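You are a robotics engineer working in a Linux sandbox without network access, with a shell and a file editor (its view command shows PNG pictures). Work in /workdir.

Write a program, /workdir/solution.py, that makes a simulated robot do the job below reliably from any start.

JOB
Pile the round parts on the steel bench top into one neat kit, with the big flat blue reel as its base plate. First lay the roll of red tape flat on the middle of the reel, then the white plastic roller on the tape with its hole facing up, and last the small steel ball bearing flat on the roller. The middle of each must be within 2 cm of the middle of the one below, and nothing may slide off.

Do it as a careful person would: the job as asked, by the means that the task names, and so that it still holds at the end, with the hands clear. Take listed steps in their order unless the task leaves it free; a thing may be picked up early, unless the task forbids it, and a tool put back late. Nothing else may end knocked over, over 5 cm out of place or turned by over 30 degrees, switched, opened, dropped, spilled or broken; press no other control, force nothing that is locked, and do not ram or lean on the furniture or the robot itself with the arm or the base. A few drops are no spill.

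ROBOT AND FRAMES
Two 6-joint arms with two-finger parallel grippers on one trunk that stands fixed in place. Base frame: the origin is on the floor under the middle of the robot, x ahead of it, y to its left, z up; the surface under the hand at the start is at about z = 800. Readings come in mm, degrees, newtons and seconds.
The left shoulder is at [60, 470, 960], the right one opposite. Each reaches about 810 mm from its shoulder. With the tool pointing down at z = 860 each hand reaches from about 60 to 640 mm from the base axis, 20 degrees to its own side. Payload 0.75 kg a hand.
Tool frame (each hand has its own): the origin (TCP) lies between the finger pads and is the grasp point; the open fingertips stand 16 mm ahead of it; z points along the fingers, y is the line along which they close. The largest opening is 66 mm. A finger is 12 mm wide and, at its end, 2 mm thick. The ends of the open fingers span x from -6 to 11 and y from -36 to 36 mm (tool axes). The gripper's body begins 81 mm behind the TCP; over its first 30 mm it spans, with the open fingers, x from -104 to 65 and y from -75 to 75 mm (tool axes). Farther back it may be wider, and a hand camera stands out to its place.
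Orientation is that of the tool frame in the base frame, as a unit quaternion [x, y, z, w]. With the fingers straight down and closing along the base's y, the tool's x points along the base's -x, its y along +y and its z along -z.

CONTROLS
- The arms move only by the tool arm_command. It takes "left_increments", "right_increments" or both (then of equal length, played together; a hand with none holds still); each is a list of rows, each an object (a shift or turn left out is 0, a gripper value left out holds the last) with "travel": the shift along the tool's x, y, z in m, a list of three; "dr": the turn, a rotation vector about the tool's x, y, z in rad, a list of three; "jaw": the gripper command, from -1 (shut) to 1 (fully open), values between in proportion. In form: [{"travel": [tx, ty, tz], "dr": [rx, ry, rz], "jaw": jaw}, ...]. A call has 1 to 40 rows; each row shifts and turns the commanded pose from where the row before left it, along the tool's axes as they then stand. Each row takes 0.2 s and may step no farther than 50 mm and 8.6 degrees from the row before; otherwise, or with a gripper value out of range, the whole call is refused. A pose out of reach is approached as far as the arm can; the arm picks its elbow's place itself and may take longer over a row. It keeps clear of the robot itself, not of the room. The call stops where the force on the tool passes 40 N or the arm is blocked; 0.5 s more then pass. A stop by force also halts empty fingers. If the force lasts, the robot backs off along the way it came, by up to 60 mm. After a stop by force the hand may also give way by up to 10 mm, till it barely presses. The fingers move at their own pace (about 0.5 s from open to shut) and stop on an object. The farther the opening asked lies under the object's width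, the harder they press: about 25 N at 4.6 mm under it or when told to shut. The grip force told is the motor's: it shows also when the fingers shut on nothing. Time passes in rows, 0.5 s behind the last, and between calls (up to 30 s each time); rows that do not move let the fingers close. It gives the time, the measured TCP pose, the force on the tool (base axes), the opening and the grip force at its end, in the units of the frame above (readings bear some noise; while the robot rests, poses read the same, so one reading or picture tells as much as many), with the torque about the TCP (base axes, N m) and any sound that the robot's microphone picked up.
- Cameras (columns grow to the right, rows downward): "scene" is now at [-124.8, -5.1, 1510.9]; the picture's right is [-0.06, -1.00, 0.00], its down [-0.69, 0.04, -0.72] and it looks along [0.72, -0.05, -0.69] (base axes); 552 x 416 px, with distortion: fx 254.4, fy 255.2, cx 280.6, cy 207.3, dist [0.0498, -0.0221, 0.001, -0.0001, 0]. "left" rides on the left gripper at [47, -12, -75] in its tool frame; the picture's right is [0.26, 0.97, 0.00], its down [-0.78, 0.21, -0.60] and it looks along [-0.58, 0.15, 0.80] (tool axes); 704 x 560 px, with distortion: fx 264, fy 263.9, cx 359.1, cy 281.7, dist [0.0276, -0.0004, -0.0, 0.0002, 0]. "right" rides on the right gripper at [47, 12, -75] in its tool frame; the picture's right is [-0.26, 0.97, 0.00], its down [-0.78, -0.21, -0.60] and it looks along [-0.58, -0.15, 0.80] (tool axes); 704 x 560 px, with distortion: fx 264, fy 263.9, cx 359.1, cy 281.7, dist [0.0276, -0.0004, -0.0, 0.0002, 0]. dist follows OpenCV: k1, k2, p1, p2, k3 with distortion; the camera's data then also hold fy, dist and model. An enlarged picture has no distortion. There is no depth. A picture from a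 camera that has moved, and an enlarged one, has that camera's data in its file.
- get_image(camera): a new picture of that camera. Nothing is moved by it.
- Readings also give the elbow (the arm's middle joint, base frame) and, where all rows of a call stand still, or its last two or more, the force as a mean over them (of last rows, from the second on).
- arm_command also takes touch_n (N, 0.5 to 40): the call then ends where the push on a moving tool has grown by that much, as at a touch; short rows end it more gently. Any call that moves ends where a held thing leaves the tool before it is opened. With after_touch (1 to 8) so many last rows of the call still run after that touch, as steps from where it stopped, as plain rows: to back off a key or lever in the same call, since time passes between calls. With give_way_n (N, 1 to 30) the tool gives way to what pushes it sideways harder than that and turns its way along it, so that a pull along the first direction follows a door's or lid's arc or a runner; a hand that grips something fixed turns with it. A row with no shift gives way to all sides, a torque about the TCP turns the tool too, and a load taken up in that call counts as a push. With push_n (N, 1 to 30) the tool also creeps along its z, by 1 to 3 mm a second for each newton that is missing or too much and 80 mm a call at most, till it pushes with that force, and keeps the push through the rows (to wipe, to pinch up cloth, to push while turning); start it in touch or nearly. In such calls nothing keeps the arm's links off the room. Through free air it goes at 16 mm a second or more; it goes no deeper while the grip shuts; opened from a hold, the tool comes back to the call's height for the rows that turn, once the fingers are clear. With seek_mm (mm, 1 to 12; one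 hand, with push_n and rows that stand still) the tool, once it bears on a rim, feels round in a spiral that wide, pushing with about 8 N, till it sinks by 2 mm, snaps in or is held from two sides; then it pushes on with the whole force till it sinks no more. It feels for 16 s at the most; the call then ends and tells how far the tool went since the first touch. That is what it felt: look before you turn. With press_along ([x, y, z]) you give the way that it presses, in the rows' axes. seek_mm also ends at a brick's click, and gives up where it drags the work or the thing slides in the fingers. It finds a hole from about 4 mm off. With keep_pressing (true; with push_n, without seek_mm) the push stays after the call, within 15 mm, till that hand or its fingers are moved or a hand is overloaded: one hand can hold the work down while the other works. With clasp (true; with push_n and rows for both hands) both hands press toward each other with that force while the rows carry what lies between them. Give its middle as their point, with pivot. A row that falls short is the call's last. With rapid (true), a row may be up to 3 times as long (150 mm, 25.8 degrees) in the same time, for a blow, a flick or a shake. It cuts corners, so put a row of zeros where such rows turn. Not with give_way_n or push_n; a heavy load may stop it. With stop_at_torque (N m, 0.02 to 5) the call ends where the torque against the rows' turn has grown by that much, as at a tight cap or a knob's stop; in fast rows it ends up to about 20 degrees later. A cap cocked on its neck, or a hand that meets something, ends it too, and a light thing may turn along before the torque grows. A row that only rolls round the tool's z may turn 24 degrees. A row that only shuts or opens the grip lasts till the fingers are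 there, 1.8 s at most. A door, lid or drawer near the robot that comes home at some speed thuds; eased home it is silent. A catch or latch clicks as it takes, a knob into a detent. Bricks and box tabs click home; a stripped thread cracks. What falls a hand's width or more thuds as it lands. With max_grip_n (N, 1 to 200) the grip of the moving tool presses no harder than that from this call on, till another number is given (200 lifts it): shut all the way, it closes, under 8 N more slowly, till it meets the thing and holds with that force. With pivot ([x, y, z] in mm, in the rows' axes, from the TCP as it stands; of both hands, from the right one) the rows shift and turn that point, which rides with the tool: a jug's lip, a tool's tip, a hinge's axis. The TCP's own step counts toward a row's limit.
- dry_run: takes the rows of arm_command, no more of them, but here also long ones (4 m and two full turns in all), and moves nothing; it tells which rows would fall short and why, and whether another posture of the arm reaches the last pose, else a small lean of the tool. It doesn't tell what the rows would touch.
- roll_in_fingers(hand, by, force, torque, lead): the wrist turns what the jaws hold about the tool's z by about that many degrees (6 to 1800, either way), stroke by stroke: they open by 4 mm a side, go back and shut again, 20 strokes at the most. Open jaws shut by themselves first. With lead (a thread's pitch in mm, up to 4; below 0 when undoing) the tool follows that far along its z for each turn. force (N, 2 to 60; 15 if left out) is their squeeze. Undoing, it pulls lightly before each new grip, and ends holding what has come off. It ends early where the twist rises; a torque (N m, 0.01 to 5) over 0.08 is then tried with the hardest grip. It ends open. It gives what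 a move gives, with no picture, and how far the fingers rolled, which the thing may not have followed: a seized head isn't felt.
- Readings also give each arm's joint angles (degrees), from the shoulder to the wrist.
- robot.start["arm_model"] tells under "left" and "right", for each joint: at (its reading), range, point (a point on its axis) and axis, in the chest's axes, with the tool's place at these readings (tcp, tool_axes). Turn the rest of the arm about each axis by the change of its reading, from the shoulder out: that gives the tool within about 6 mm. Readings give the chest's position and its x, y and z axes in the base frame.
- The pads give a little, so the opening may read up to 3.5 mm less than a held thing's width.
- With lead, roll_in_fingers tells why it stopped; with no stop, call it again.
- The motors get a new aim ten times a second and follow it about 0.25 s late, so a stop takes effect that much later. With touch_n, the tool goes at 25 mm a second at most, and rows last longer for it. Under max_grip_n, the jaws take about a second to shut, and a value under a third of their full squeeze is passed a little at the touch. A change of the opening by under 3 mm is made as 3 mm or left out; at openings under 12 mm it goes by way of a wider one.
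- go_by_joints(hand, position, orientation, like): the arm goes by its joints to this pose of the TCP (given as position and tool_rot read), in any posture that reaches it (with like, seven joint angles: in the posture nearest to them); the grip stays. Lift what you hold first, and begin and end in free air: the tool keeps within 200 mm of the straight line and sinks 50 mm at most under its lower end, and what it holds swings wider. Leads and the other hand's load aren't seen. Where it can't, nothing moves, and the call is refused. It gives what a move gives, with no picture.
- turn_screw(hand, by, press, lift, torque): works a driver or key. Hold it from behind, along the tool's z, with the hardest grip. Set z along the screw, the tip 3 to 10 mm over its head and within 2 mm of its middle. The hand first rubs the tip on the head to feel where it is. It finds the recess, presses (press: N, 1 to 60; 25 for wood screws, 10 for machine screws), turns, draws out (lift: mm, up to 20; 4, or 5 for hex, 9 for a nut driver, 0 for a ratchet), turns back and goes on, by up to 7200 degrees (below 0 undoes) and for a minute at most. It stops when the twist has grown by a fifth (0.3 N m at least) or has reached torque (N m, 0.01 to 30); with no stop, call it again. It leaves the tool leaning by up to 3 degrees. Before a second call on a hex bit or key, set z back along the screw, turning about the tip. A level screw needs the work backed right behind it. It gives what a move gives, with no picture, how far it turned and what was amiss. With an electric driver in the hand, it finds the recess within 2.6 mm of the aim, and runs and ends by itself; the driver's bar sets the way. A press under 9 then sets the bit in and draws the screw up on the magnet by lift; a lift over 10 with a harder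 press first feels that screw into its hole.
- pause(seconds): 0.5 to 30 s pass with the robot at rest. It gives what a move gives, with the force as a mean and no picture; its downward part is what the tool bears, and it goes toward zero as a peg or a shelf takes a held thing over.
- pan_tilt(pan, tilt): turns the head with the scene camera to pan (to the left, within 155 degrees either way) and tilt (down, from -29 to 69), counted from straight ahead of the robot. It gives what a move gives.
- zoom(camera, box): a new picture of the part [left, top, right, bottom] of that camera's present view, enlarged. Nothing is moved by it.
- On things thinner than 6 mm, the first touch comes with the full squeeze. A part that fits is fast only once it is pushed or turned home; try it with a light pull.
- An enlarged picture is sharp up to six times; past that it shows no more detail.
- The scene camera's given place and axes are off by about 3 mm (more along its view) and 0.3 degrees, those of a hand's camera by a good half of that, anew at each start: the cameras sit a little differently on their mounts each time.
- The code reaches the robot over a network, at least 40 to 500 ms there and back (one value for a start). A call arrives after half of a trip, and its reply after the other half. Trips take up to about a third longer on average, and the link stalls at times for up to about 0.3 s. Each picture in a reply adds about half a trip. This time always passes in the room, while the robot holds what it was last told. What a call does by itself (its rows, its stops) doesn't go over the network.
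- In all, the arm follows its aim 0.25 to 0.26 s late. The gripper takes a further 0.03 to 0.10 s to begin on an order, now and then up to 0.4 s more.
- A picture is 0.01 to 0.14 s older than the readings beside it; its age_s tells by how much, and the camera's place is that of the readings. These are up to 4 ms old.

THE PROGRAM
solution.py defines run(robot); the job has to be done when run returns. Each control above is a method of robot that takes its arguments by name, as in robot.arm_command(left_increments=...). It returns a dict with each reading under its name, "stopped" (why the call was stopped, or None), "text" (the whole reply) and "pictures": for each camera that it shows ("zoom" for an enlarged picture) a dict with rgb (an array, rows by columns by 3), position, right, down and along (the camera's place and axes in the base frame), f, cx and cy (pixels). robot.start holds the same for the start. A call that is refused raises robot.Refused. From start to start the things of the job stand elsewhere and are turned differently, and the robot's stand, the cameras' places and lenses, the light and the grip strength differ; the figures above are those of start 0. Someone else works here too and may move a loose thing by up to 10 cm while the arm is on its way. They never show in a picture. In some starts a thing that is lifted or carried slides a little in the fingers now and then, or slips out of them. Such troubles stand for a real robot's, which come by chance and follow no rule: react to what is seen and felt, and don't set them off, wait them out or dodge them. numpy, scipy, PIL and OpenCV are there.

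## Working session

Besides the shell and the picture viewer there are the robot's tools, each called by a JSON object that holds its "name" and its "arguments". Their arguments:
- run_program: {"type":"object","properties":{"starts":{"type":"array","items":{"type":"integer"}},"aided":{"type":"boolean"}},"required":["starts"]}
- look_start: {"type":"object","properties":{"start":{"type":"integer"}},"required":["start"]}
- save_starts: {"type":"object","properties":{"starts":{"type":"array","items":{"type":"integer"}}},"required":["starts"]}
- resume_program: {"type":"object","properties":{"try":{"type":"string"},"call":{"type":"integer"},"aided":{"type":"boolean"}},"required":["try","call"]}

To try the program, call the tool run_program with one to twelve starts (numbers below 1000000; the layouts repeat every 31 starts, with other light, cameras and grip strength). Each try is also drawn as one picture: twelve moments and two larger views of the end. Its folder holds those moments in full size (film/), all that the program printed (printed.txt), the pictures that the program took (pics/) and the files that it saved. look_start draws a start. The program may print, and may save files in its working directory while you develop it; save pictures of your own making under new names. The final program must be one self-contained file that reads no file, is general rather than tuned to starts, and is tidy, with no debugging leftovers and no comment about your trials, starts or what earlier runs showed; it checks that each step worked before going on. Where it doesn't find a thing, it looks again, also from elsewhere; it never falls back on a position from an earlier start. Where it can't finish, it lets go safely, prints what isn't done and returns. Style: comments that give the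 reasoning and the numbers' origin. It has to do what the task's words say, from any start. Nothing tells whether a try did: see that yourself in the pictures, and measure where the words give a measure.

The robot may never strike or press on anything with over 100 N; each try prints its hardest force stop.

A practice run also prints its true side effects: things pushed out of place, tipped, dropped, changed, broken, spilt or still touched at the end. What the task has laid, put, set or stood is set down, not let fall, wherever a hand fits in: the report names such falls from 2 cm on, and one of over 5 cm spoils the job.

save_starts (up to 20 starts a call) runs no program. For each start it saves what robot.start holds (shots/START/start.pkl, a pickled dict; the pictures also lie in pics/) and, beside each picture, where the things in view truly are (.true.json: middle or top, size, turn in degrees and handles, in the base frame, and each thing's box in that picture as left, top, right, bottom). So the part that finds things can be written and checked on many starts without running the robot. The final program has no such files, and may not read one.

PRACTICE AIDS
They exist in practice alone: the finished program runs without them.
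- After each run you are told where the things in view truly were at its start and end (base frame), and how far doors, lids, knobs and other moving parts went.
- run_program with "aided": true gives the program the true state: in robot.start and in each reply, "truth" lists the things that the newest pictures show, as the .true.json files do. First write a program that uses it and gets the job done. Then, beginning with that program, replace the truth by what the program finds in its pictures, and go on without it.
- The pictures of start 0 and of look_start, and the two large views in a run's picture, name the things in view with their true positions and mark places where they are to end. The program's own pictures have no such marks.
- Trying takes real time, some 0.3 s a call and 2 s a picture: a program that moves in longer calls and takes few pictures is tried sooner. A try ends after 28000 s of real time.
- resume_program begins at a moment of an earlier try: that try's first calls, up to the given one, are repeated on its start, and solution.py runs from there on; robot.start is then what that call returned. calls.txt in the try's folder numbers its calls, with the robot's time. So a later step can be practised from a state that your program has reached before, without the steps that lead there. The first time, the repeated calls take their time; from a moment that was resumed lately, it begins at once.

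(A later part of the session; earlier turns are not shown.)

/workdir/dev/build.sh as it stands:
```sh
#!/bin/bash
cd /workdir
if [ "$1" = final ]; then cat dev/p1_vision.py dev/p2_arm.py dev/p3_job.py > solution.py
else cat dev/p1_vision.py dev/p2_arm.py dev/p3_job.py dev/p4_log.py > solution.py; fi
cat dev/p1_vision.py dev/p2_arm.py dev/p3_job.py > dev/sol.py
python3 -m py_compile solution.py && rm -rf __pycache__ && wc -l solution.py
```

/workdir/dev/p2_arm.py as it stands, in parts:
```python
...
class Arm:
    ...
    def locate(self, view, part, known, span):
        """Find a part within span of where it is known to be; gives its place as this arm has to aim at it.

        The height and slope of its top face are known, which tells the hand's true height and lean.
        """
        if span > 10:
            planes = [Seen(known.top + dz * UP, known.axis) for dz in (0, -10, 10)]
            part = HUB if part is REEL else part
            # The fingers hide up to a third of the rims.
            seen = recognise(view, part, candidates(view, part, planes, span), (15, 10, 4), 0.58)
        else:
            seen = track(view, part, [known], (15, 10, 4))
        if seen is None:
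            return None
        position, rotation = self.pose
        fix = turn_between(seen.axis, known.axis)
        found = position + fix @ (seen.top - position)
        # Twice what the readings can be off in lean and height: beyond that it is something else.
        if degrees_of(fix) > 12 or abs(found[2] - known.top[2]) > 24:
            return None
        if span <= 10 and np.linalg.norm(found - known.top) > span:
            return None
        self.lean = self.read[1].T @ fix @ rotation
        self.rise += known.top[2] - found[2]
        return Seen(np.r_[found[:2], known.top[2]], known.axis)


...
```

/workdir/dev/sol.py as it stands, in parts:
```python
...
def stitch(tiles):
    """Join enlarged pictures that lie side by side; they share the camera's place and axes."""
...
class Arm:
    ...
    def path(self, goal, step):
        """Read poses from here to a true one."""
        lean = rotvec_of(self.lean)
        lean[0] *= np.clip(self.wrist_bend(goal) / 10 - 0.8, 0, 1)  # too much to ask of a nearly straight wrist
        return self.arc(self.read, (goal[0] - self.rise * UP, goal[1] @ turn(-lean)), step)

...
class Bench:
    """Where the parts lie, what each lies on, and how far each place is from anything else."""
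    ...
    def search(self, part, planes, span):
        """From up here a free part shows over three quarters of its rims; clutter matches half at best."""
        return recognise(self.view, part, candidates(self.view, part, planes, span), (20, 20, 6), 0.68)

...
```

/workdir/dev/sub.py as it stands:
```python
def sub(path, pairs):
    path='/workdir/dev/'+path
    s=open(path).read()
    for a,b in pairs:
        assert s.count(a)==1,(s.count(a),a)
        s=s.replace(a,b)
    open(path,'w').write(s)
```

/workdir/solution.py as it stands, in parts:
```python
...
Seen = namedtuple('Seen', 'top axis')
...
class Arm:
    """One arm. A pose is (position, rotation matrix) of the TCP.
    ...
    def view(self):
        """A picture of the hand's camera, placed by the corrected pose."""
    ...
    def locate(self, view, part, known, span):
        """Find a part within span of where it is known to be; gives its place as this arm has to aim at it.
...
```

View /tmp/miss211.png

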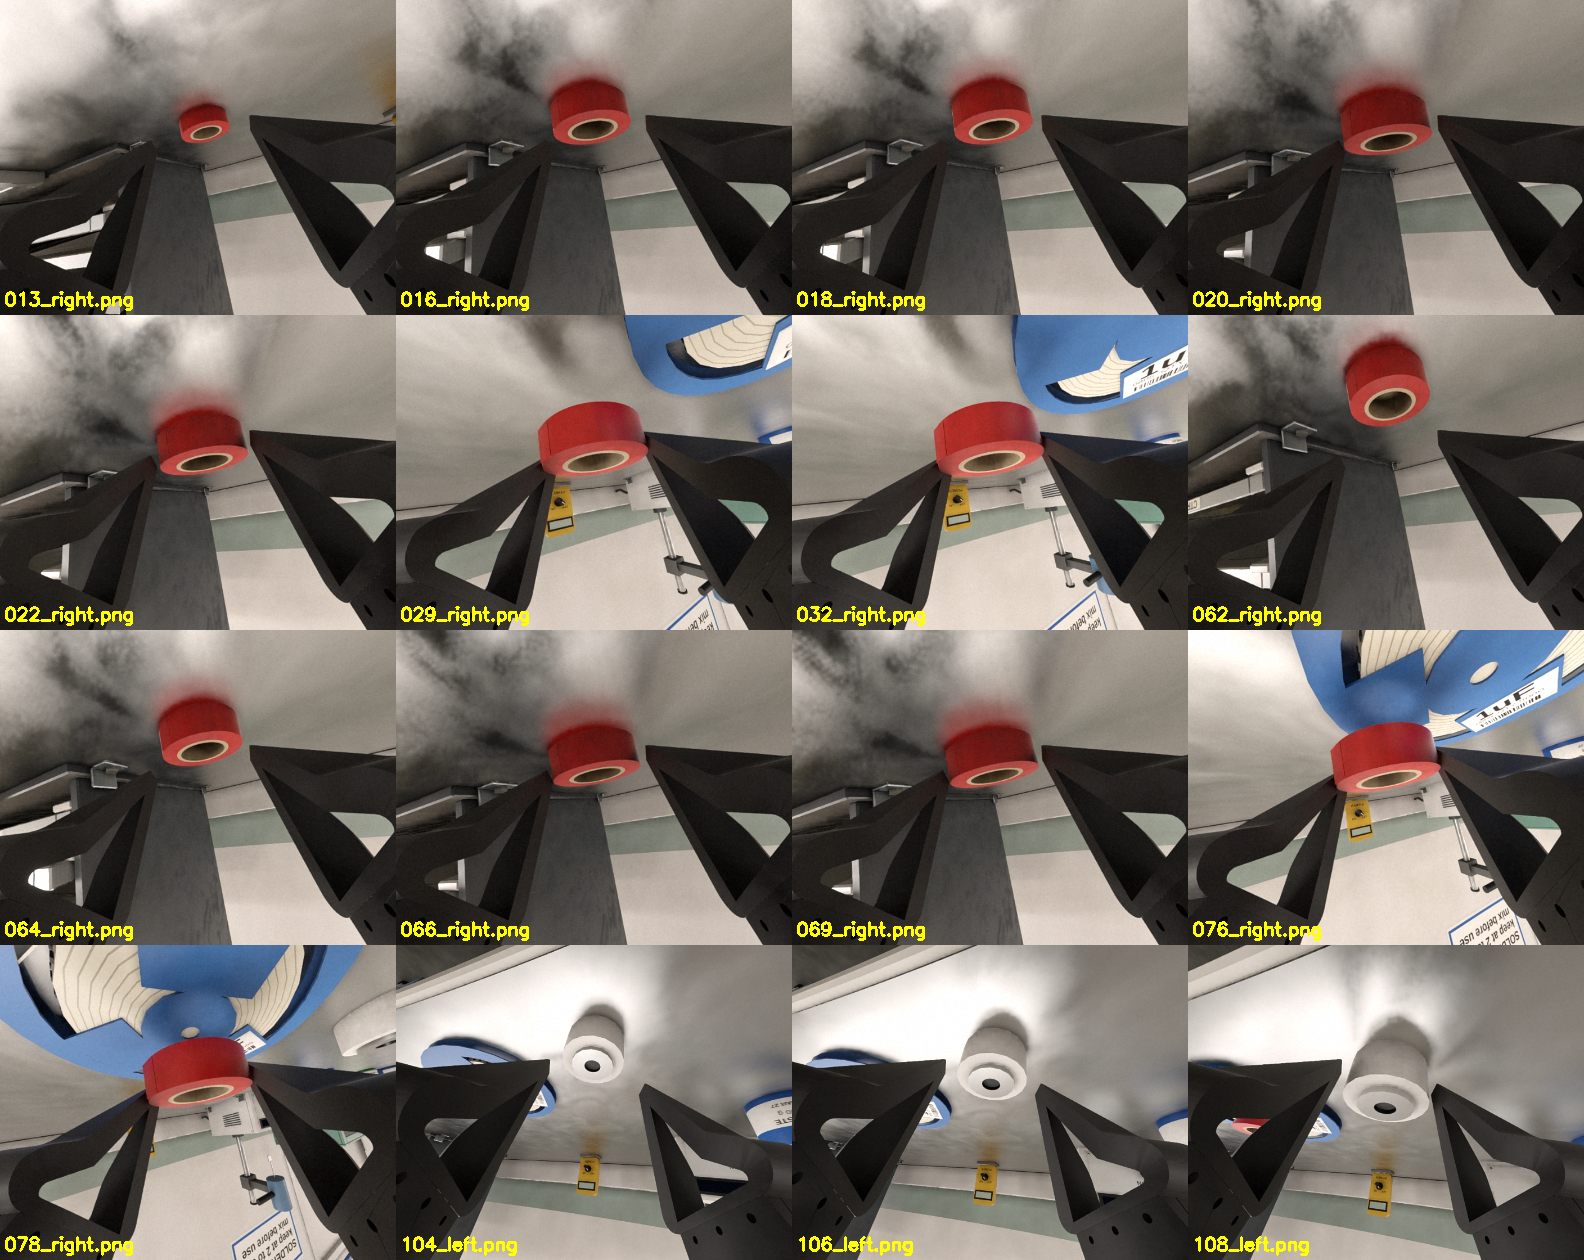

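```bash
cd /workdir && cat > /tmp/offs.py <<'E'
import glob,re,sys,json,cv2,numpy as np
sys.dont_write_bytecode=True
sys.path.insert(0,'/workdir/dev')
import sol
def load(p):
    d = json.load(open(p[:-4] + '.json')); d['rgb'] = cv2.imread(p)[..., ::-1]; return d
z=sorted(glob.glob('runs/022_start211/pics/*_zoom.png'))
for g in (z[:3],z[3:6]):
    b=sol.Bench(sol.stitch([load(p) for p in g])); print({p.name:np.round(t).tolist() for p,t in b.tops.items()})
firsts=[];sups=[];moves=[]
num=r'-?\d+\.?\d*'
for d in sorted(glob.glob('runs/01[1-9]*')+glob.glob('runs/02[01]*')):
    try: L=open(d+'/log.txt').read().splitlines()
    except Exception: continue
    first=False; last=None; part=None; gone=False
    for l in L:
        m=re.match(r'\[(\d+) t\d+\] (.*)',l)
        if not m: continue
        t=m[2].strip()
        if t.startswith('BENCH'):
            cur={k:np.array([float(x) for x in re.findall(num,v)]) for k,v in re.findall(r'(reel|tape|roller|bearing) \[([^\]]*)\]',t)}
            if gone and last and part in cur and part in last: moves.append(round(float(np.linalg.norm((cur[part]-last[part])[:2]))))
            last=cur; gone=False
        if t.startswith('PLAN'): first=True; part=t.split()[2]
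        if t.startswith('locate'):
            mm=re.search(r' d \[([^\]]*)\]',t)
            if not mm and t.split()[1]==part and first: gone=True
            if mm:
                v=np.linalg.norm([float(x) for x in re.findall(num,mm[1])])
                if first: firsts.append((round(v),d[5:]))
                elif t.split()[1]!=part: sups.append((round(v),d[5:]))
            first=False
print(len(firsts),np.percentile([f[0] for f in firsts],[50,90,97]),sorted(firsts)[-12:])
print(len(sups),np.percentile([f[0] for f in sups],[50,90,97]),sorted(sups)[-8:])
print('moves',sorted(moves))
E
python3 /tmp/offs.py
```

```text
{'reel': [478.0, 78.0, 812.0], 'tape': [625.0, -277.0, 819.0], 'roller': [429.0, 257.0, 830.0], 'bearing': [447.0, -147.0, 812.0]}
{'reel': [478.0, 78.0, 812.0], 'tape': [691.0, -297.0, 819.0], 'roller': [429.0, 257.0, 830.0], 'bearing': [447.0, -147.0, 812.0]}
278 [ 7. 17. 24.] [(22, '020_start126'), (22, '021_start139'), (24, '012_start16'), (24, '021_start137'), (25, '012_start13'), (25, '018_start3'), (25, '019_start124'), (26, '012_start13'), (29, '012_start13'), (37, '018_start29'), (39, '021_start137'), (40, '012_start15')]
241 [ 4. 11. 16.] [(16, '012_start13'), (16, '012_start21'), (19, '012_start13'), (19, '012_start16'), (25, '018_start3'), (30, '012_start13'), (38, '018_start24'), (46, '011_start4')]
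moves [0, 0, 51, 51, 52, 62, 63, 63, 67, 68, 68, 68, 71, 73, 74, 76, 81, 82, 85, 91, 97, 101]
```

```bash
cd /workdir/dev && python3 - <<'E'
import sys; sys.dont_write_bytecode=True
from sub import sub
sub('p2_arm.py', [("""        if span <= 10 and np.linalg.norm(found - known.top) > span:
            return None
""", """        # A fit can wander out of the span; a part that was moved must not pass for an error of the readings.
        if np.linalg.norm(found - known.top) > span:
            return None
""")])
E
cd /workdir && dev/build.sh final && diff /tmp/final_022.py solution.py; awk 'length>118' solution.py | wc -l; md5sum solution.py
```

```text
1049 solution.py
571c571,572
<         if span <= 10 and np.linalg.norm(found - known.top) > span:
---
>         # A fit can wander out of the span; a part that was moved must not pass for an error of the readings.
>         if np.linalg.norm(found - known.top) > span:
0
de2242a8f3fa58a9ab41dfabb14ec01b  solution.py
```

{"name": "run_program", "arguments": {"starts": [211,224,225,226,227,228,229,230,231,232,233,234]}}

```text
start 211: the program ran to its end; ended at 161 s after 116 calls; force stops 0; side effects: none; picture: runs/026_start211/film.png
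truly, at the start (base frame, mm): insulating tape middle [616.0, -276.0, 809.0], turned -56.0 degrees; component reel middle [471.0, 77.0, 806.0], turned 160.0 degrees; idler roller middle [423.0, 255.0, 815.0], turned 98.0 degrees; ball bearing middle [440.0, -147.0, 806.0], turned 81.0 degrees
truly, at the end (base frame, mm): insulating tape middle [470.0, 73.0, 821.0], turned 3.0 degrees; component reel middle [470.0, 77.0, 806.0], turned 160.0 degrees; idler roller middle [468.0, 73.0, 846.0], turned 85.0 degrees; ball bearing middle [470.0, 72.0, 867.0], turned 96.0 degrees; open paste jar middle [574.0, 480.0, 833.0], turned -90.0 degrees; lid middle [564.0, 720.0, 868.0], turned -80.0 degrees; paste stencil middle [499.0, -745.0, 810.0], turned 90.0 degrees; solder paste jar middle [564.0, 720.0, 836.0], turned -80.0 degrees; paste spatula middle [420.0, 595.0, 613.0], turned -96.0 degrees; viscometer power switch middle [696.0, 480.0, 846.0], turned to 0.0 degrees (shut 0.0, open 90.0); solder bar middle [421.0, -390.0, 612.0], turned -88.0 degrees; spatulas drawer middle [529.0, 600.0, 633.0], slid to 0.0 (shut 0.0, open 363.0)
truly, parts that move: viscometer power switch turns from 0 (shut) to 90 (open) degrees: 0 at the start, 0 to 0 on the way, 0 at the end; spatulas drawer slides from 0 (shut) to 363 (open) mm: 0 at the start, 0 to 0 on the way, 0 at the end; bars drawer slides from 0 (shut) to 363 (open) mm: 0 at the start, 0 to 0 on the way, 0 at the end; tension gauge power switch turns from 0 (shut) to 90 (open) degrees: 0 at the start, 0 to 0 on the way, 0 at the end
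Once more: the bearing is no longer where it was.
The kit is complete.

start 224: the program ran to its end; ended at 138 s after 101 calls; force stops 0; side effects: none; picture: runs/026_start224/film.png
truly, at the start (base frame, mm): insulating tape middle [442.0, -328.0, 809.0], turned 97.0 degrees; component reel middle [373.0, -8.0, 806.0], turned -18.0 degrees; idler roller middle [345.0, 287.0, 815.0], turned 173.0 degrees; ball bearing middle [389.0, -154.0, 806.0], turned 81.0 degrees; bars drawer middle [479.0, -300.0, 633.0], slid to 0.0 (shut 0.0, open 363.0); solder bar middle [373.0, -209.0, 612.0], turned -87.0 degrees; open paste jar middle [381.0, 480.0, 833.0], turned -90.0 degrees; solder bar middle [371.0, -390.0, 612.0], turned -88.0 degrees
truly, at the end (base frame, mm): insulating tape middle [376.0, -3.0, 821.0], turned 144.0 degrees; component reel middle [373.0, -8.0, 806.0], turned -18.0 degrees; idler roller middle [376.0, -5.0, 846.0], turned 145.0 degrees; ball bearing middle [379.0, -1.0, 867.0], turned 87.0 degrees; open paste jar middle [381.0, 480.0, 833.0], turned -90.0 degrees; lid middle [371.0, 720.0, 868.0], turned -80.0 degrees; solder paste jar middle [371.0, 720.0, 836.0], turned -80.0 degrees; paste stencil middle [449.0, -745.0, 810.0], turned 90.0 degrees; viscometer power switch middle [646.0, 480.0, 846.0], turned to 0.0 degrees (shut 0.0, open 90.0); lid middle [341.0, 840.0, 868.0], turned -105.0 degrees; solder paste jar middle [341.0, 840.0, 836.0], turned -105.0 degrees; paste spatula middle [370.0, 595.0, 613.0], turned -96.0 degrees; solder bar middle [371.0, -390.0, 612.0], turned -88.0 degrees; spatulas drawer middle [479.0, 600.0, 633.0], slid to 0.0 (shut 0.0, open 363.0); viscometer spindle middle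 [740.0, 480.0, 1047.0], turned to 0.0 degrees (shut 0.0, open 360.0); paste stencil middle [750.0, -621.0, 1040.0], turned -90.0 degrees
truly, parts that move: bars drawer slides from 0 (shut) to 363 (open) mm: 0 at the start, 0 to 0 on the way, 0 at the end; viscometer power switch turns from 0 (shut) to 90 (open) degrees: 0 at the start, 0 to 0 on the way, 0 at the end; spatulas drawer slides from 0 (shut) to 363 (open) mm: 0 at the start, 0 to 0 on the way, 0 at the end; viscometer spindle turns from 0 (shut) to 360 (open) degrees: 0 at the start, 0 to 0 on the way, 0 at the end; paste mixer start button slides from 0 (shut) to 4 (open) mm: -0 at the start, -0 to -0 on the way, -0 at the end; tension gauge power switch turns from 0 (shut) to 90 (open) degrees: 0 at the start, 0 to 0 on the way, 0 at the end
The kit is complete.

start 225: the program ran to its end; ended at 156 s after 123 calls; force stops 0; side effects: none; picture: runs/026_start225/film.png
truly, at the start (base frame, mm): insulating tape middle [432.0, -267.0, 809.0], turned -58.0 degrees; component reel middle [418.0, -70.0, 806.0], turned 66.0 degrees; idler roller middle [441.0, 105.0, 815.0], turned -172.0 degrees; ball bearing middle [351.0, -252.0, 806.0], turned -107.0 degrees; bars drawer middle [479.0, -300.0, 633.0], slid to 0.0 (shut 0.0, open 363.0); solder bar middle [371.0, -390.0, 612.0], turned -88.0 degrees; solder bar middle [373.0, -209.0, 612.0], turned -87.0 degrees; open paste jar middle [460.0, 363.0, 833.0], turned -90.0 degrees
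truly, at the end (base frame, mm): insulating tape middle [420.0, -69.0, 821.0], turned -40.0 degrees; component reel middle [418.0, -70.0, 806.0], turned 66.0 degrees; idler roller middle [417.0, -71.0, 846.0], turned -179.0 degrees; ball bearing middle [418.0, -70.0, 867.0], turned -95.0 degrees; lid middle [450.0, 603.0, 868.0], turned -80.0 degrees; solder paste jar middle [450.0, 603.0, 836.0], turned -80.0 degrees; open paste jar middle [460.0, 363.0, 833.0], turned -90.0 degrees; lid middle [420.0, 723.0, 868.0], turned -105.0 degrees; solder paste jar middle [420.0, 723.0, 836.0], turned -105.0 degrees; paste stencil middle [449.0, -745.0, 810.0], turned 90.0 degrees; viscometer power switch middle [646.0, 480.0, 846.0], turned to 0.0 degrees (shut 0.0, open 90.0); paste spatula middle [370.0, 595.0, 613.0], turned -96.0 degrees; solder bar middle [371.0, -390.0, 612.0], turned -88.0 degrees; spatulas drawer middle [479.0, 600.0, 633.0], slid to 0.0 (shut 0.0, open 363.0); viscometer spindle middle [740.0, 480.0, 1047.0], turned to 0.0 degrees (shut 0.0, open 360.0); bars drawer middle [479.0, -300.0, 633.0], slid to 0.0 (shut 0.0, open 363.0)
truly, parts that move: bars drawer slides from 0 (shut) to 363 (open) mm: 0 at the start, 0 to 0 on the way, 0 at the end; spatulas drawer slides from 0 (shut) to 363 (open) mm: 0 at the start, 0 to 0 on the way, 0 at the end; viscometer spindle turns from 0 (shut) to 360 (open) degrees: 0 at the start, 0 to 0 on the way, 0 at the end; viscometer power switch turns from 0 (shut) to 90 (open) degrees: 0 at the start, 0 to 0 on the way, 0 at the end; tension gauge power switch turns from 0 (shut) to 90 (open) degrees: 0 at the start, 0 to 0 on the way, 0 at the end
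Once more: the left arm stopped in row 8 (left hand): the held thing left the tool; the commanded pose is now the measured one.
The kit is complete.

start 226: the program ran to its end; ended at 126 s after 101 calls; force stops 0; side effects: none; picture: runs/026_start226/film.png
truly, at the start (base frame, mm): insulating tape middle [473.0, -346.0, 809.0], turned -61.0 degrees; component reel middle [390.0, -17.0, 806.0], turned 3.0 degrees; idler roller middle [471.0, 199.0, 815.0], turned -77.0 degrees; ball bearing middle [455.0, -224.0, 806.0], turned -178.0 degrees; open paste jar middle [386.0, 430.0, 833.0], turned -90.0 degrees; bars drawer middle [479.0, -350.0, 633.0], slid to 0.0 (shut 0.0, open 363.0); solder bar middle [373.0, -259.0, 612.0], turned -87.0 degrees
truly, at the end (base frame, mm): insulating tape middle [389.0, -17.0, 821.0], turned -24.0 degrees; component reel middle [390.0, -17.0, 806.0], turned 3.0 degrees; idler roller middle [384.0, -13.0, 846.0], turned -101.0 degrees; ball bearing middle [385.0, -13.0, 867.0], turned -156.0 degrees; open paste jar middle [386.0, 430.0, 833.0], turned -90.0 degrees; lid middle [376.0, 670.0, 868.0], turned -80.0 degrees; solder paste jar middle [376.0, 670.0, 836.0], turned -80.0 degrees; lid middle [346.0, 790.0, 868.0], turned -105.0 degrees; solder paste jar middle [346.0, 790.0, 836.0], turned -105.0 degrees; viscometer power switch middle [646.0, 430.0, 846.0], turned to 0.0 degrees (shut 0.0, open 90.0); paste stencil middle [449.0, -795.0, 810.0], turned 90.0 degrees; paste spatula middle [370.0, 545.0, 613.0], turned -96.0 degrees; solder bar middle [371.0, -440.0, 612.0], turned -88.0 degrees; spatulas drawer middle [479.0, 550.0, 633.0], slid to 0.0 (shut 0.0, open 363.0);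 bars drawer middle [479.0, -350.0, 633.0], slid to 0.0 (shut 0.0, open 363.0); viscometer spindle middle [740.0, 430.0, 1047.0], turned to 0.0 degrees (shut 0.0, open 360.0)
truly, parts that move: bars drawer slides from 0 (shut) to 363 (open) mm: 0 at the start, 0 to 0 on the way, 0 at the end; spatulas drawer slides from 0 (shut) to 363 (open) mm: 0 at the start, 0 to 0 on the way, 0 at the end; viscometer spindle turns from 0 (shut) to 360 (open) degrees: 0 at the start, 0 to 0 on the way, 0 at the end; viscometer power switch turns from 0 (shut) to 90 (open) degrees: 0 at the start, 0 to 0 on the way, 0 at the end; tension gauge power switch turns from 0 (shut) to 90 (open) degrees: 0 at the start, 0 to 0 on the way, 0 at the end
The kit is complete.

start 227: the program ran to its end; ended at 217 s after 132 calls; force stops 0; side effects: none; picture: runs/026_start227/film.png
truly, at the start (base frame, mm): insulating tape middle [366.0, -185.0, 809.0], turned 68.0 degrees; component reel middle [575.0, -10.0, 806.0], turned -149.0 degrees; idler roller middle [490.0, 281.0, 815.0], turned -165.0 degrees; ball bearing middle [334.0, -81.0, 806.0], turned -133.0 degrees; open paste jar middle [460.0, 469.0, 833.0], turned -90.0 degrees
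truly, at the end (base frame, mm): insulating tape middle [577.0, -9.0, 821.0], turned 127.0 degrees; component reel middle [575.0, -10.0, 806.0], turned -149.0 degrees; idler roller middle [578.0, -10.0, 846.0], turned 150.0 degrees; ball bearing middle [577.0, -11.0, 867.0], turned -106.0 degrees; open paste jar middle [460.0, 469.0, 833.0], turned -90.0 degrees; lid middle [450.0, 709.0, 868.0], turned -80.0 degrees; solder paste jar middle [450.0, 709.0, 836.0], turned -80.0 degrees; lid middle [420.0, 829.0, 868.0], turned -105.0 degrees; viscometer power switch middle [646.0, 430.0, 846.0], turned to 0.0 degrees (shut 0.0, open 90.0); paste stencil middle [449.0, -795.0, 810.0], turned 90.0 degrees; solder paste jar middle [420.0, 829.0, 836.0], turned -105.0 degrees; paste spatula middle [370.0, 545.0, 613.0], turned -96.0 degrees; solder bar middle [371.0, -440.0, 612.0], turned -88.0 degrees; spatulas drawer middle [479.0, 550.0, 633.0], slid to 0.0 (shut 0.0, open 363.0); bars drawer middle [479.0, -350.0, 633.0], slid to 0.0 (shut 0.0, open 363.0); viscometer spindle middle [740.0, 430.0, 1047.0], turned to 0.0 degrees (shut 0.0, open 360.0)
truly, parts that move: viscometer power switch turns from 0 (shut) to 90 (open) degrees: 0 at the start, 0 to 0 on the way, 0 at the end; spatulas drawer slides from 0 (shut) to 363 (open) mm: 0 at the start, 0 to 0 on the way, 0 at the end; viscometer spindle turns from 0 (shut) to 360 (open) degrees: 0 at the start, 0 to 0 on the way, 0 at the end; bars drawer slides from 0 (shut) to 363 (open) mm: 0 at the start, 0 to 0 on the way, 0 at the end; tension gauge power switch turns from 0 (shut) to 90 (open) degrees: 0 at the start, 0 to 0 on the way, 0 at the end; viscometer head slides from 0 (shut) to 56 (open) mm: 0 at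 the start, 0 to 0 on the way, 0 at the end; paste mixer start button slides from 0 (shut) to 4 (open) mm: -0 at the start, -0 to -0 on the way, -0 at the end
The kit is complete.

start 228: the program ran to its end; ended at 140 s after 114 calls; force stops 0; side effects: none; picture: runs/026_start228/film.png
truly, at the start (base frame, mm): insulating tape middle [426.0, -264.0, 809.0], turned 84.0 degrees; component reel middle [453.0, -10.0, 806.0], turned 84.0 degrees; idler roller middle [482.0, 136.0, 815.0], turned -102.0 degrees; ball bearing middle [353.0, -163.0, 806.0], turned -171.0 degrees
truly, at the end (base frame, mm): insulating tape middle [454.0, -8.0, 821.0], turned 110.0 degrees; component reel middle [453.0, -10.0, 806.0], turned 84.0 degrees; idler roller middle [456.0, -8.0, 846.0], turned -88.0 degrees; ball bearing middle [457.0, -7.0, 867.0], turned -167.0 degrees; open paste jar middle [393.0, 480.0, 833.0], turned -90.0 degrees; lid middle [383.0, 720.0, 868.0], turned -80.0 degrees; solder paste jar middle [383.0, 720.0, 836.0], turned -80.0 degrees; paste stencil middle [449.0, -745.0, 810.0], turned 90.0 degrees; viscometer power switch middle [646.0, 480.0, 846.0], turned to 0.0 degrees (shut 0.0, open 90.0); lid middle [353.0, 840.0, 868.0], turned -105.0 degrees; solder paste jar middle [353.0, 840.0, 836.0], turned -105.0 degrees; paste spatula middle [369.0, 595.0, 613.0], turned -95.0 degrees; solder bar middle [372.0, -390.0, 612.0], turned -88.0 degrees; spatulas drawer middle [479.0, 600.0, 633.0], slid to 0.0 (shut 0.0, open 363.0); viscometer spindle middle [740.0, 480.0, 1047.0], turned to 0.0 degrees (shut 0.0, open 360.0); bars drawer middle [479.0, -300.0, 633.0], slid to 0.0 (shut 0.0, open 363.0)
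truly, parts that move: spatulas drawer slides from 0 (shut) to 363 (open) mm: 0 at the start, 0 to 0 on the way, 0 at the end; viscometer spindle turns from 0 (shut) to 360 (open) degrees: 0 at the start, 0 to 0 on the way, 0 at the end; bars drawer slides from 0 (shut) to 363 (open) mm: 0 at the start, 0 to 0 on the way, 0 at the end; viscometer power switch turns from 0 (shut) to 90 (open) degrees: 0 at the start, 0 to 0 on the way, 0 at the end; tension gauge power switch turns from 0 (shut) to 90 (open) degrees: 0 at the start, 0 to 0 on the way, 0 at the end
Once more: the tape is no longer where it was.
The kit is complete.

start 229: the program ran to its end; ended at 180 s after 134 calls; force stops 0; side effects: none; picture: runs/026_start229/film.png
truly, at the start (base frame, mm): insulating tape middle [624.0, -355.0, 809.0], turned -111.0 degrees; component reel middle [491.0, -144.0, 806.0], turned 0.0 degrees; idler roller middle [501.0, 41.0, 815.0], turned -73.0 degrees; ball bearing middle [323.0, -385.0, 806.0], turned 115.0 degrees; open paste jar middle [460.0, 301.0, 833.0], turned -90.0 degrees; paste stencil middle [449.0, -745.0, 810.0], turned 90.0 degrees; solder bar middle [373.0, -209.0, 612.0], turned -87.0 degrees
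truly, at the end (base frame, mm): insulating tape middle [491.0, -140.0, 821.0], turned -4.0 degrees; component reel middle [491.0, -144.0, 806.0], turned 0.0 degrees; idler roller middle [491.0, -141.0, 846.0], turned -125.0 degrees; ball bearing middle [490.0, -142.0, 867.0], turned -126.0 degrees; lid middle [450.0, 541.0, 868.0], turned -80.0 degrees; solder paste jar middle [450.0, 541.0, 836.0], turned -80.0 degrees; lid middle [420.0, 661.0, 868.0], turned -105.0 degrees; solder paste jar middle [420.0, 661.0, 836.0], turned -105.0 degrees; open paste jar middle [460.0, 301.0, 833.0], turned -90.0 degrees; paste stencil middle [449.0, -745.0, 810.0], turned 90.0 degrees; viscometer power switch middle [646.0, 480.0, 846.0], turned to 0.0 degrees (shut 0.0, open 90.0); paste spatula middle [370.0, 595.0, 613.0], turned -96.0 degrees; solder bar middle [371.0, -390.0, 612.0], turned -88.0 degrees; spatulas drawer middle [479.0, 600.0, 633.0], slid to 0.0 (shut 0.0, open 363.0); viscometer spindle middle [740.0, 480.0, 1047.0], turned to 0.0 degrees (shut 0.0, open 360.0); lid middle [450.0, 901.0, 868.0], turned -90.0 degrees
truly, parts that move: viscometer power switch turns from 0 (shut) to 90 (open) degrees: 0 at the start, 0 to 0 on the way, 0 at the end; spatulas drawer slides from 0 (shut) to 363 (open) mm: 0 at the start, 0 to 0 on the way, 0 at the end; viscometer spindle turns from 0 (shut) to 360 (open) degrees: 0 at the start, 0 to 0 on the way, 0 at the end; paste mixer start button slides from 0 (shut) to 4 (open) mm: -0 at the start, -0 to -0 on the way, -0 at the end; bars drawer slides from 0 (shut) to 363 (open) mm: 0 at the start, 0 to 0 on the way, 0 at the end; tension gauge power switch turns from 0 (shut) to 90 (open) degrees: 0 at the start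, 0 to 0 on the way, 0 at the end
The kit is complete.

start 230: the program ran to its end; ended at 126 s after 101 calls; force stops 0; side effects: none; picture: runs/026_start230/film.png
truly, at the start (base frame, mm): insulating tape middle [635.0, -346.0, 809.0], turned -152.0 degrees; component reel middle [573.0, -112.0, 806.0], turned 37.0 degrees; idler roller middle [366.0, 108.0, 815.0], turned -83.0 degrees; ball bearing middle [391.0, -205.0, 806.0], turned 20.0 degrees; open paste jar middle [510.0, 400.0, 833.0], turned -90.0 degrees; solder bar middle [421.0, -390.0, 612.0], turned -88.0 degrees; bars drawer middle [529.0, -300.0, 633.0], slid to 0.0 (shut 0.0, open 363.0); solder bar middle [423.0, -209.0, 612.0], turned -87.0 degrees
truly, at the end (base frame, mm): insulating tape middle [571.0, -114.0, 821.0], turned -103.0 degrees; component reel middle [573.0, -112.0, 806.0], turned 37.0 degrees; idler roller middle [575.0, -110.0, 846.0], turned -110.0 degrees; ball bearing middle [578.0, -107.0, 867.0], turned 29.0 degrees; solder paste jar middle [500.0, 640.0, 836.0], turned -80.0 degrees; open paste jar middle [510.0, 400.0, 833.0], turned -90.0 degrees; lid middle [470.0, 760.0, 868.0], turned -105.0 degrees; solder paste jar middle [470.0, 760.0, 836.0], turned -105.0 degrees; paste stencil middle [499.0, -745.0, 810.0], turned 90.0 degrees; paste spatula middle [420.0, 595.0, 613.0], turned -96.0 degrees; viscometer power switch middle [696.0, 480.0, 846.0], turned to 0.0 degrees (shut 0.0, open 90.0); solder bar middle [421.0, -390.0, 612.0], turned -88.0 degrees; spatulas drawer middle [529.0, 600.0, 633.0], slid to 0.0 (shut 0.0, open 363.0)
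truly, parts that move: bars drawer slides from 0 (shut) to 363 (open) mm: 0 at the start, 0 to 0 on the way, 0 at the end; viscometer power switch turns from 0 (shut) to 90 (open) degrees: 0 at the start, 0 to 0 on the way, 0 at the end; spatulas drawer slides from 0 (shut) to 363 (open) mm: 0 at the start, 0 to 0 on the way, 0 at the end; tension gauge power switch turns from 0 (shut) to 90 (open) degrees: 0 at the start, 0 to 0 on the way, 0 at the end
The kit is complete.

start 231: the program ran to its end; ended at 140 s after 115 calls; force stops 0; side effects: none; picture: runs/026_start231/film.png
truly, at the start (base frame, mm): insulating tape middle [585.0, -281.0, 809.0], turned -94.0 degrees; component reel middle [425.0, -81.0, 806.0], turned 2.0 degrees; idler roller middle [489.0, 181.0, 815.0], turned -176.0 degrees; ball bearing middle [466.0, -389.0, 806.0], turned -100.0 degrees; open paste jar middle [510.0, 356.0, 833.0], turned -90.0 degrees; paste stencil middle [499.0, -695.0, 810.0], turned 90.0 degrees; solder bar middle [421.0, -340.0, 612.0], turned -88.0 degrees; bars drawer middle [529.0, -250.0, 633.0], slid to 0.0 (shut 0.0, open 363.0); paste stencil middle [800.0, -571.0, 1040.0], turned -90.0 degrees
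truly, at the end (base frame, mm): insulating tape middle [426.0, -79.0, 821.0], turned -73.0 degrees; component reel middle [425.0, -81.0, 806.0], turned 2.0 degrees; idler roller middle [424.0, -80.0, 846.0], turned 173.0 degrees; ball bearing middle [425.0, -79.0, 867.0], turned -65.0 degrees; lid middle [500.0, 596.0, 868.0], turned -80.0 degrees; solder paste jar middle [500.0, 596.0, 836.0], turned -80.0 degrees; lid middle [470.0, 716.0, 868.0], turned -105.0 degrees; open paste jar middle [510.0, 356.0, 833.0], turned -90.0 degrees; solder paste jar middle [470.0, 716.0, 836.0], turned -105.0 degrees; paste stencil middle [499.0, -695.0, 810.0], turned 90.0 degrees; viscometer power switch middle [696.0, 530.0, 846.0], turned to 0.0 degrees (shut 0.0, open 90.0); paste spatula middle [420.0, 645.0, 613.0], turned -96.0 degrees; solder bar middle [421.0, -340.0, 612.0], turned -88.0 degrees; spatulas drawer middle [529.0, 650.0, 633.0], slid to 0.0 (shut 0.0, open 363.0)
truly, parts that move: bars drawer slides from 0 (shut) to 363 (open) mm: 0 at the start, 0 to 0 on the way, 0 at the end; viscometer power switch turns from 0 (shut) to 90 (open) degrees: 0 at the start, 0 to 0 on the way, 0 at the end; spatulas drawer slides from 0 (shut) to 363 (open) mm: 0 at the start, 0 to 0 on the way, 0 at the end; tension gauge power switch turns from 0 (shut) to 90 (open) degrees: 0 at the start, 0 to 0 on the way, 0 at the end
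Once more: the tape is no longer where it was.
The kit is complete.

start 232: the program ran to its end; ended at 193 s after 132 calls; force stops 0; side effects: none; picture: runs/026_start232/film.png
truly, at the start (base frame, mm): insulating tape middle [544.0, -239.0, 809.0], turned 142.0 degrees; component reel middle [614.0, -31.0, 806.0], turned -156.0 degrees; idler roller middle [613.0, 263.0, 815.0], turned -39.0 degrees; ball bearing middle [454.0, -183.0, 806.0], turned 149.0 degrees; solder bar middle [373.0, -209.0, 612.0], turned -87.0 degrees; bars drawer middle [479.0, -300.0, 633.0], slid to 0.0 (shut 0.0, open 363.0); solder bar middle [372.0, -390.0, 612.0], turned -88.0 degrees
truly, at the end (base frame, mm): insulating tape middle [615.0, -34.0, 821.0], turned 101.0 degrees; component reel middle [614.0, -31.0, 806.0], turned -156.0 degrees; idler roller middle [619.0, -33.0, 846.0], turned -76.0 degrees; ball bearing middle [620.0, -35.0, 867.0], turned -147.0 degrees; open paste jar middle [535.0, 480.0, 833.0], turned -90.0 degrees; paste stencil middle [449.0, -745.0, 810.0], turned 90.0 degrees; solder paste jar middle [525.0, 720.0, 836.0], turned -80.0 degrees; viscometer power switch middle [646.0, 480.0, 846.0], turned to 0.0 degrees (shut 0.0, open 90.0); paste spatula middle [369.0, 595.0, 613.0], turned -95.0 degrees; solder bar middle [372.0, -390.0, 612.0], turned -88.0 degrees; spatulas drawer middle [479.0, 600.0, 633.0], slid to 0.0 (shut 0.0, open 363.0); solder paste jar middle [495.0, 840.0, 836.0], turned -105.0 degrees; viscometer spindle middle [740.0, 480.0, 1047.0], turned to 0.0 degrees (shut 0.0, open 360.0); bars drawer middle [479.0, -300.0, 633.0], slid to 0.0 (shut 0.0, open 363.0); paste stencil middle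 [750.0, -620.0, 1040.0], turned -90.0 degrees; paste stencil middle [750.0, -622.0, 896.0], turned -90.0 degrees
truly, parts that move: bars drawer slides from 0 (shut) to 363 (open) mm: 0 at the start, 0 to 0 on the way, 0 at the end; viscometer power switch turns from 0 (shut) to 90 (open) degrees: 0 at the start, 0 to 0 on the way, 0 at the end; spatulas drawer slides from 0 (shut) to 363 (open) mm: 0 at the start, 0 to 0 on the way, 0 at the end; viscometer spindle turns from 0 (shut) to 360 (open) degrees: 0 at the start, 0 to 0 on the way, 0 at the end; tension gauge power switch turns from 0 (shut) to 90 (open) degrees: 0 at the start, 0 to 0 on the way, 0 at the end; viscometer head slides from 0 (shut) to 56 (open) mm: 0 at the start, 0 to 0 on the way, 0 at the end
The kit is complete.

start 233: the program ran to its end; ended at 221 s after 172 calls; force stops 0; side effects: none; picture: runs/026_start233/film.png
truly, at the start (base frame, mm): insulating tape middle [490.0, -278.0, 809.0], turned -72.0 degrees; component reel middle [549.0, 65.0, 806.0], turned 70.0 degrees; idler roller middle [515.0, 233.0, 815.0], turned -68.0 degrees; ball bearing middle [406.0, -202.0, 806.0], turned 89.0 degrees; open paste jar middle [510.0, 459.0, 833.0], turned -90.0 degrees
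truly, at the end (base frame, mm): insulating tape middle [548.0, 67.0, 821.0], turned -30.0 degrees; component reel middle [549.0, 65.0, 806.0], turned 70.0 degrees; idler roller middle [550.0, 66.0, 846.0], turned -79.0 degrees; ball bearing middle [548.0, 67.0, 867.0], turned 127.0 degrees; open paste jar middle [510.0, 459.0, 833.0], turned -90.0 degrees; lid middle [500.0, 699.0, 868.0], turned -80.0 degrees; solder paste jar middle [500.0, 699.0, 836.0], turned -80.0 degrees; paste stencil middle [499.0, -695.0, 810.0], turned 90.0 degrees; lid middle [470.0, 819.0, 868.0], turned -105.0 degrees; solder paste jar middle [470.0, 819.0, 836.0], turned -105.0 degrees; viscometer power switch middle [696.0, 530.0, 846.0], turned to 0.0 degrees (shut 0.0, open 90.0); paste spatula middle [420.0, 645.0, 613.0], turned -96.0 degrees; solder bar middle [421.0, -340.0, 612.0], turned -88.0 degrees; spatulas drawer middle [529.0, 650.0, 633.0], slid to 0.0 (shut 0.0, open 363.0)
truly, parts that move: viscometer power switch turns from 0 (shut) to 90 (open) degrees: 0 at the start, 0 to 0 on the way, 0 at the end; spatulas drawer slides from 0 (shut) to 363 (open) mm: 0 at the start, 0 to 0 on the way, 0 at the end; bars drawer slides from 0 (shut) to 363 (open) mm: 0 at the start, 0 to 0 on the way, 0 at the end; tension gauge power switch turns from 0 (shut) to 90 (open) degrees: 0 at the start, 0 to 0 on the way, 0 at the end; viscometer spindle turns from 0 (shut) to 360 (open) degrees: 0 at the start, 0 to 0 on the way, 0 at the end
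Once more: the bearing is no longer where it was.
The kit is complete.

start 234: the program ran to its end; ended at 176 s after 103 calls; force stops 0; side effects: none; picture: runs/026_start234/film.png
truly, at the start (base frame, mm): insulating tape middle [667.0, -215.0, 809.0], turned 74.0 degrees; component reel middle [510.0, -55.0, 806.0], turned 3.0 degrees; idler roller middle [562.0, 135.0, 815.0], turned 24.0 degrees; ball bearing middle [484.0, -230.0, 806.0], turned -152.0 degrees; bars drawer middle [529.0, -300.0, 633.0], slid to 0.0 (shut 0.0, open 363.0); solder bar middle [423.0, -209.0, 612.0], turned -87.0 degrees; open paste jar middle [510.0, 427.0, 833.0], turned -90.0 degrees; solder bar middle [421.0, -390.0, 612.0], turned -88.0 degrees
truly, at the end (base frame, mm): insulating tape middle [512.0, -53.0, 821.0], turned 94.0 degrees; component reel middle [510.0, -55.0, 806.0], turned 3.0 degrees; idler roller middle [515.0, -58.0, 846.0], turned 35.0 degrees; ball bearing middle [517.0, -57.0, 867.0], turned -141.0 degrees; open paste jar middle [510.0, 427.0, 833.0], turned -90.0 degrees; lid middle [500.0, 667.0, 868.0], turned -80.0 degrees; solder paste jar middle [500.0, 667.0, 836.0], turned -80.0 degrees; lid middle [470.0, 787.0, 868.0], turned -105.0 degrees; paste stencil middle [499.0, -745.0, 810.0], turned 90.0 degrees; solder paste jar middle [470.0, 787.0, 836.0], turned -105.0 degrees; paste spatula middle [420.0, 595.0, 613.0], turned -96.0 degrees; viscometer power switch middle [696.0, 480.0, 846.0], turned to 0.0 degrees (shut 0.0, open 90.0); solder bar middle [421.0, -390.0, 612.0], turned -88.0 degrees; spatulas drawer middle [529.0, 600.0, 633.0], slid to 0.0 (shut 0.0, open 363.0)
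truly, parts that move: bars drawer slides from 0 (shut) to 363 (open) mm: 0 at the start, 0 to 0 on the way, 0 at the end; viscometer power switch turns from 0 (shut) to 90 (open) degrees: 0 at the start, 0 to 0 on the way, 0 at the end; spatulas drawer slides from 0 (shut) to 363 (open) mm: 0 at the start, 0 to 0 on the way, 0 at the end; tension gauge power switch turns from 0 (shut) to 90 (open) degrees: 0 at the start, 0 to 0 on the way, 0 at the end; viscometer spindle turns from 0 (shut) to 360 (open) degrees: 0 at the start, 0 to 0 on the way, 0 at the end
The kit is complete.
```

```bash
cd /workdir && cat > /tmp/chk211.py <<'E'
import sys,json,cv2,types,importlib.util,numpy as np
sys.dont_write_bytecode=True
from scipy.spatial.transform import Rotation
def mod(p):
    s=importlib.util.spec_from_file_location('m',p); m=importlib.util.module_from_spec(s); s.loader.exec_module(m); return m
def load(p):
    d=json.load(open(p[:-4]+'.json')); d['rgb']=cv2.imread(p)[...,::-1]; return d
pic=load('runs/022_start211/pics/013_right.png')
A=np.array([pic[k] for k in ('right','down','along')]); T=np.array([[-.26,.97,0],[-.78,-.21,-.6],[-.58,-.15,.8]])
R=Rotation.from_matrix(A.T@T); p=np.array(pic['position'])-R.apply([47,12,-75])
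for name in ('/tmp/final_022.py','solution.py'):
    m=mod(name)
    robot=types.SimpleNamespace(start={'right_position':p,'right_tool_rot':R.as_quat(),'right_grip_width':66},get_image=lambda camera:{'pictures':{'right':pic}})
    arm=m.Arm(robot,'right')
    print(name,arm.locate(arm.view(),m.TAPE,m.Seen(np.array([625.,-277,819]),m.UP),35))
E
python3 /tmp/chk211.py
```

```text
/tmp/final_022.py Seen(top=array([ 678.89081614, -283.02991081,  819.        ]), axis=array([0., 0., 1.]))
solution.py None
```

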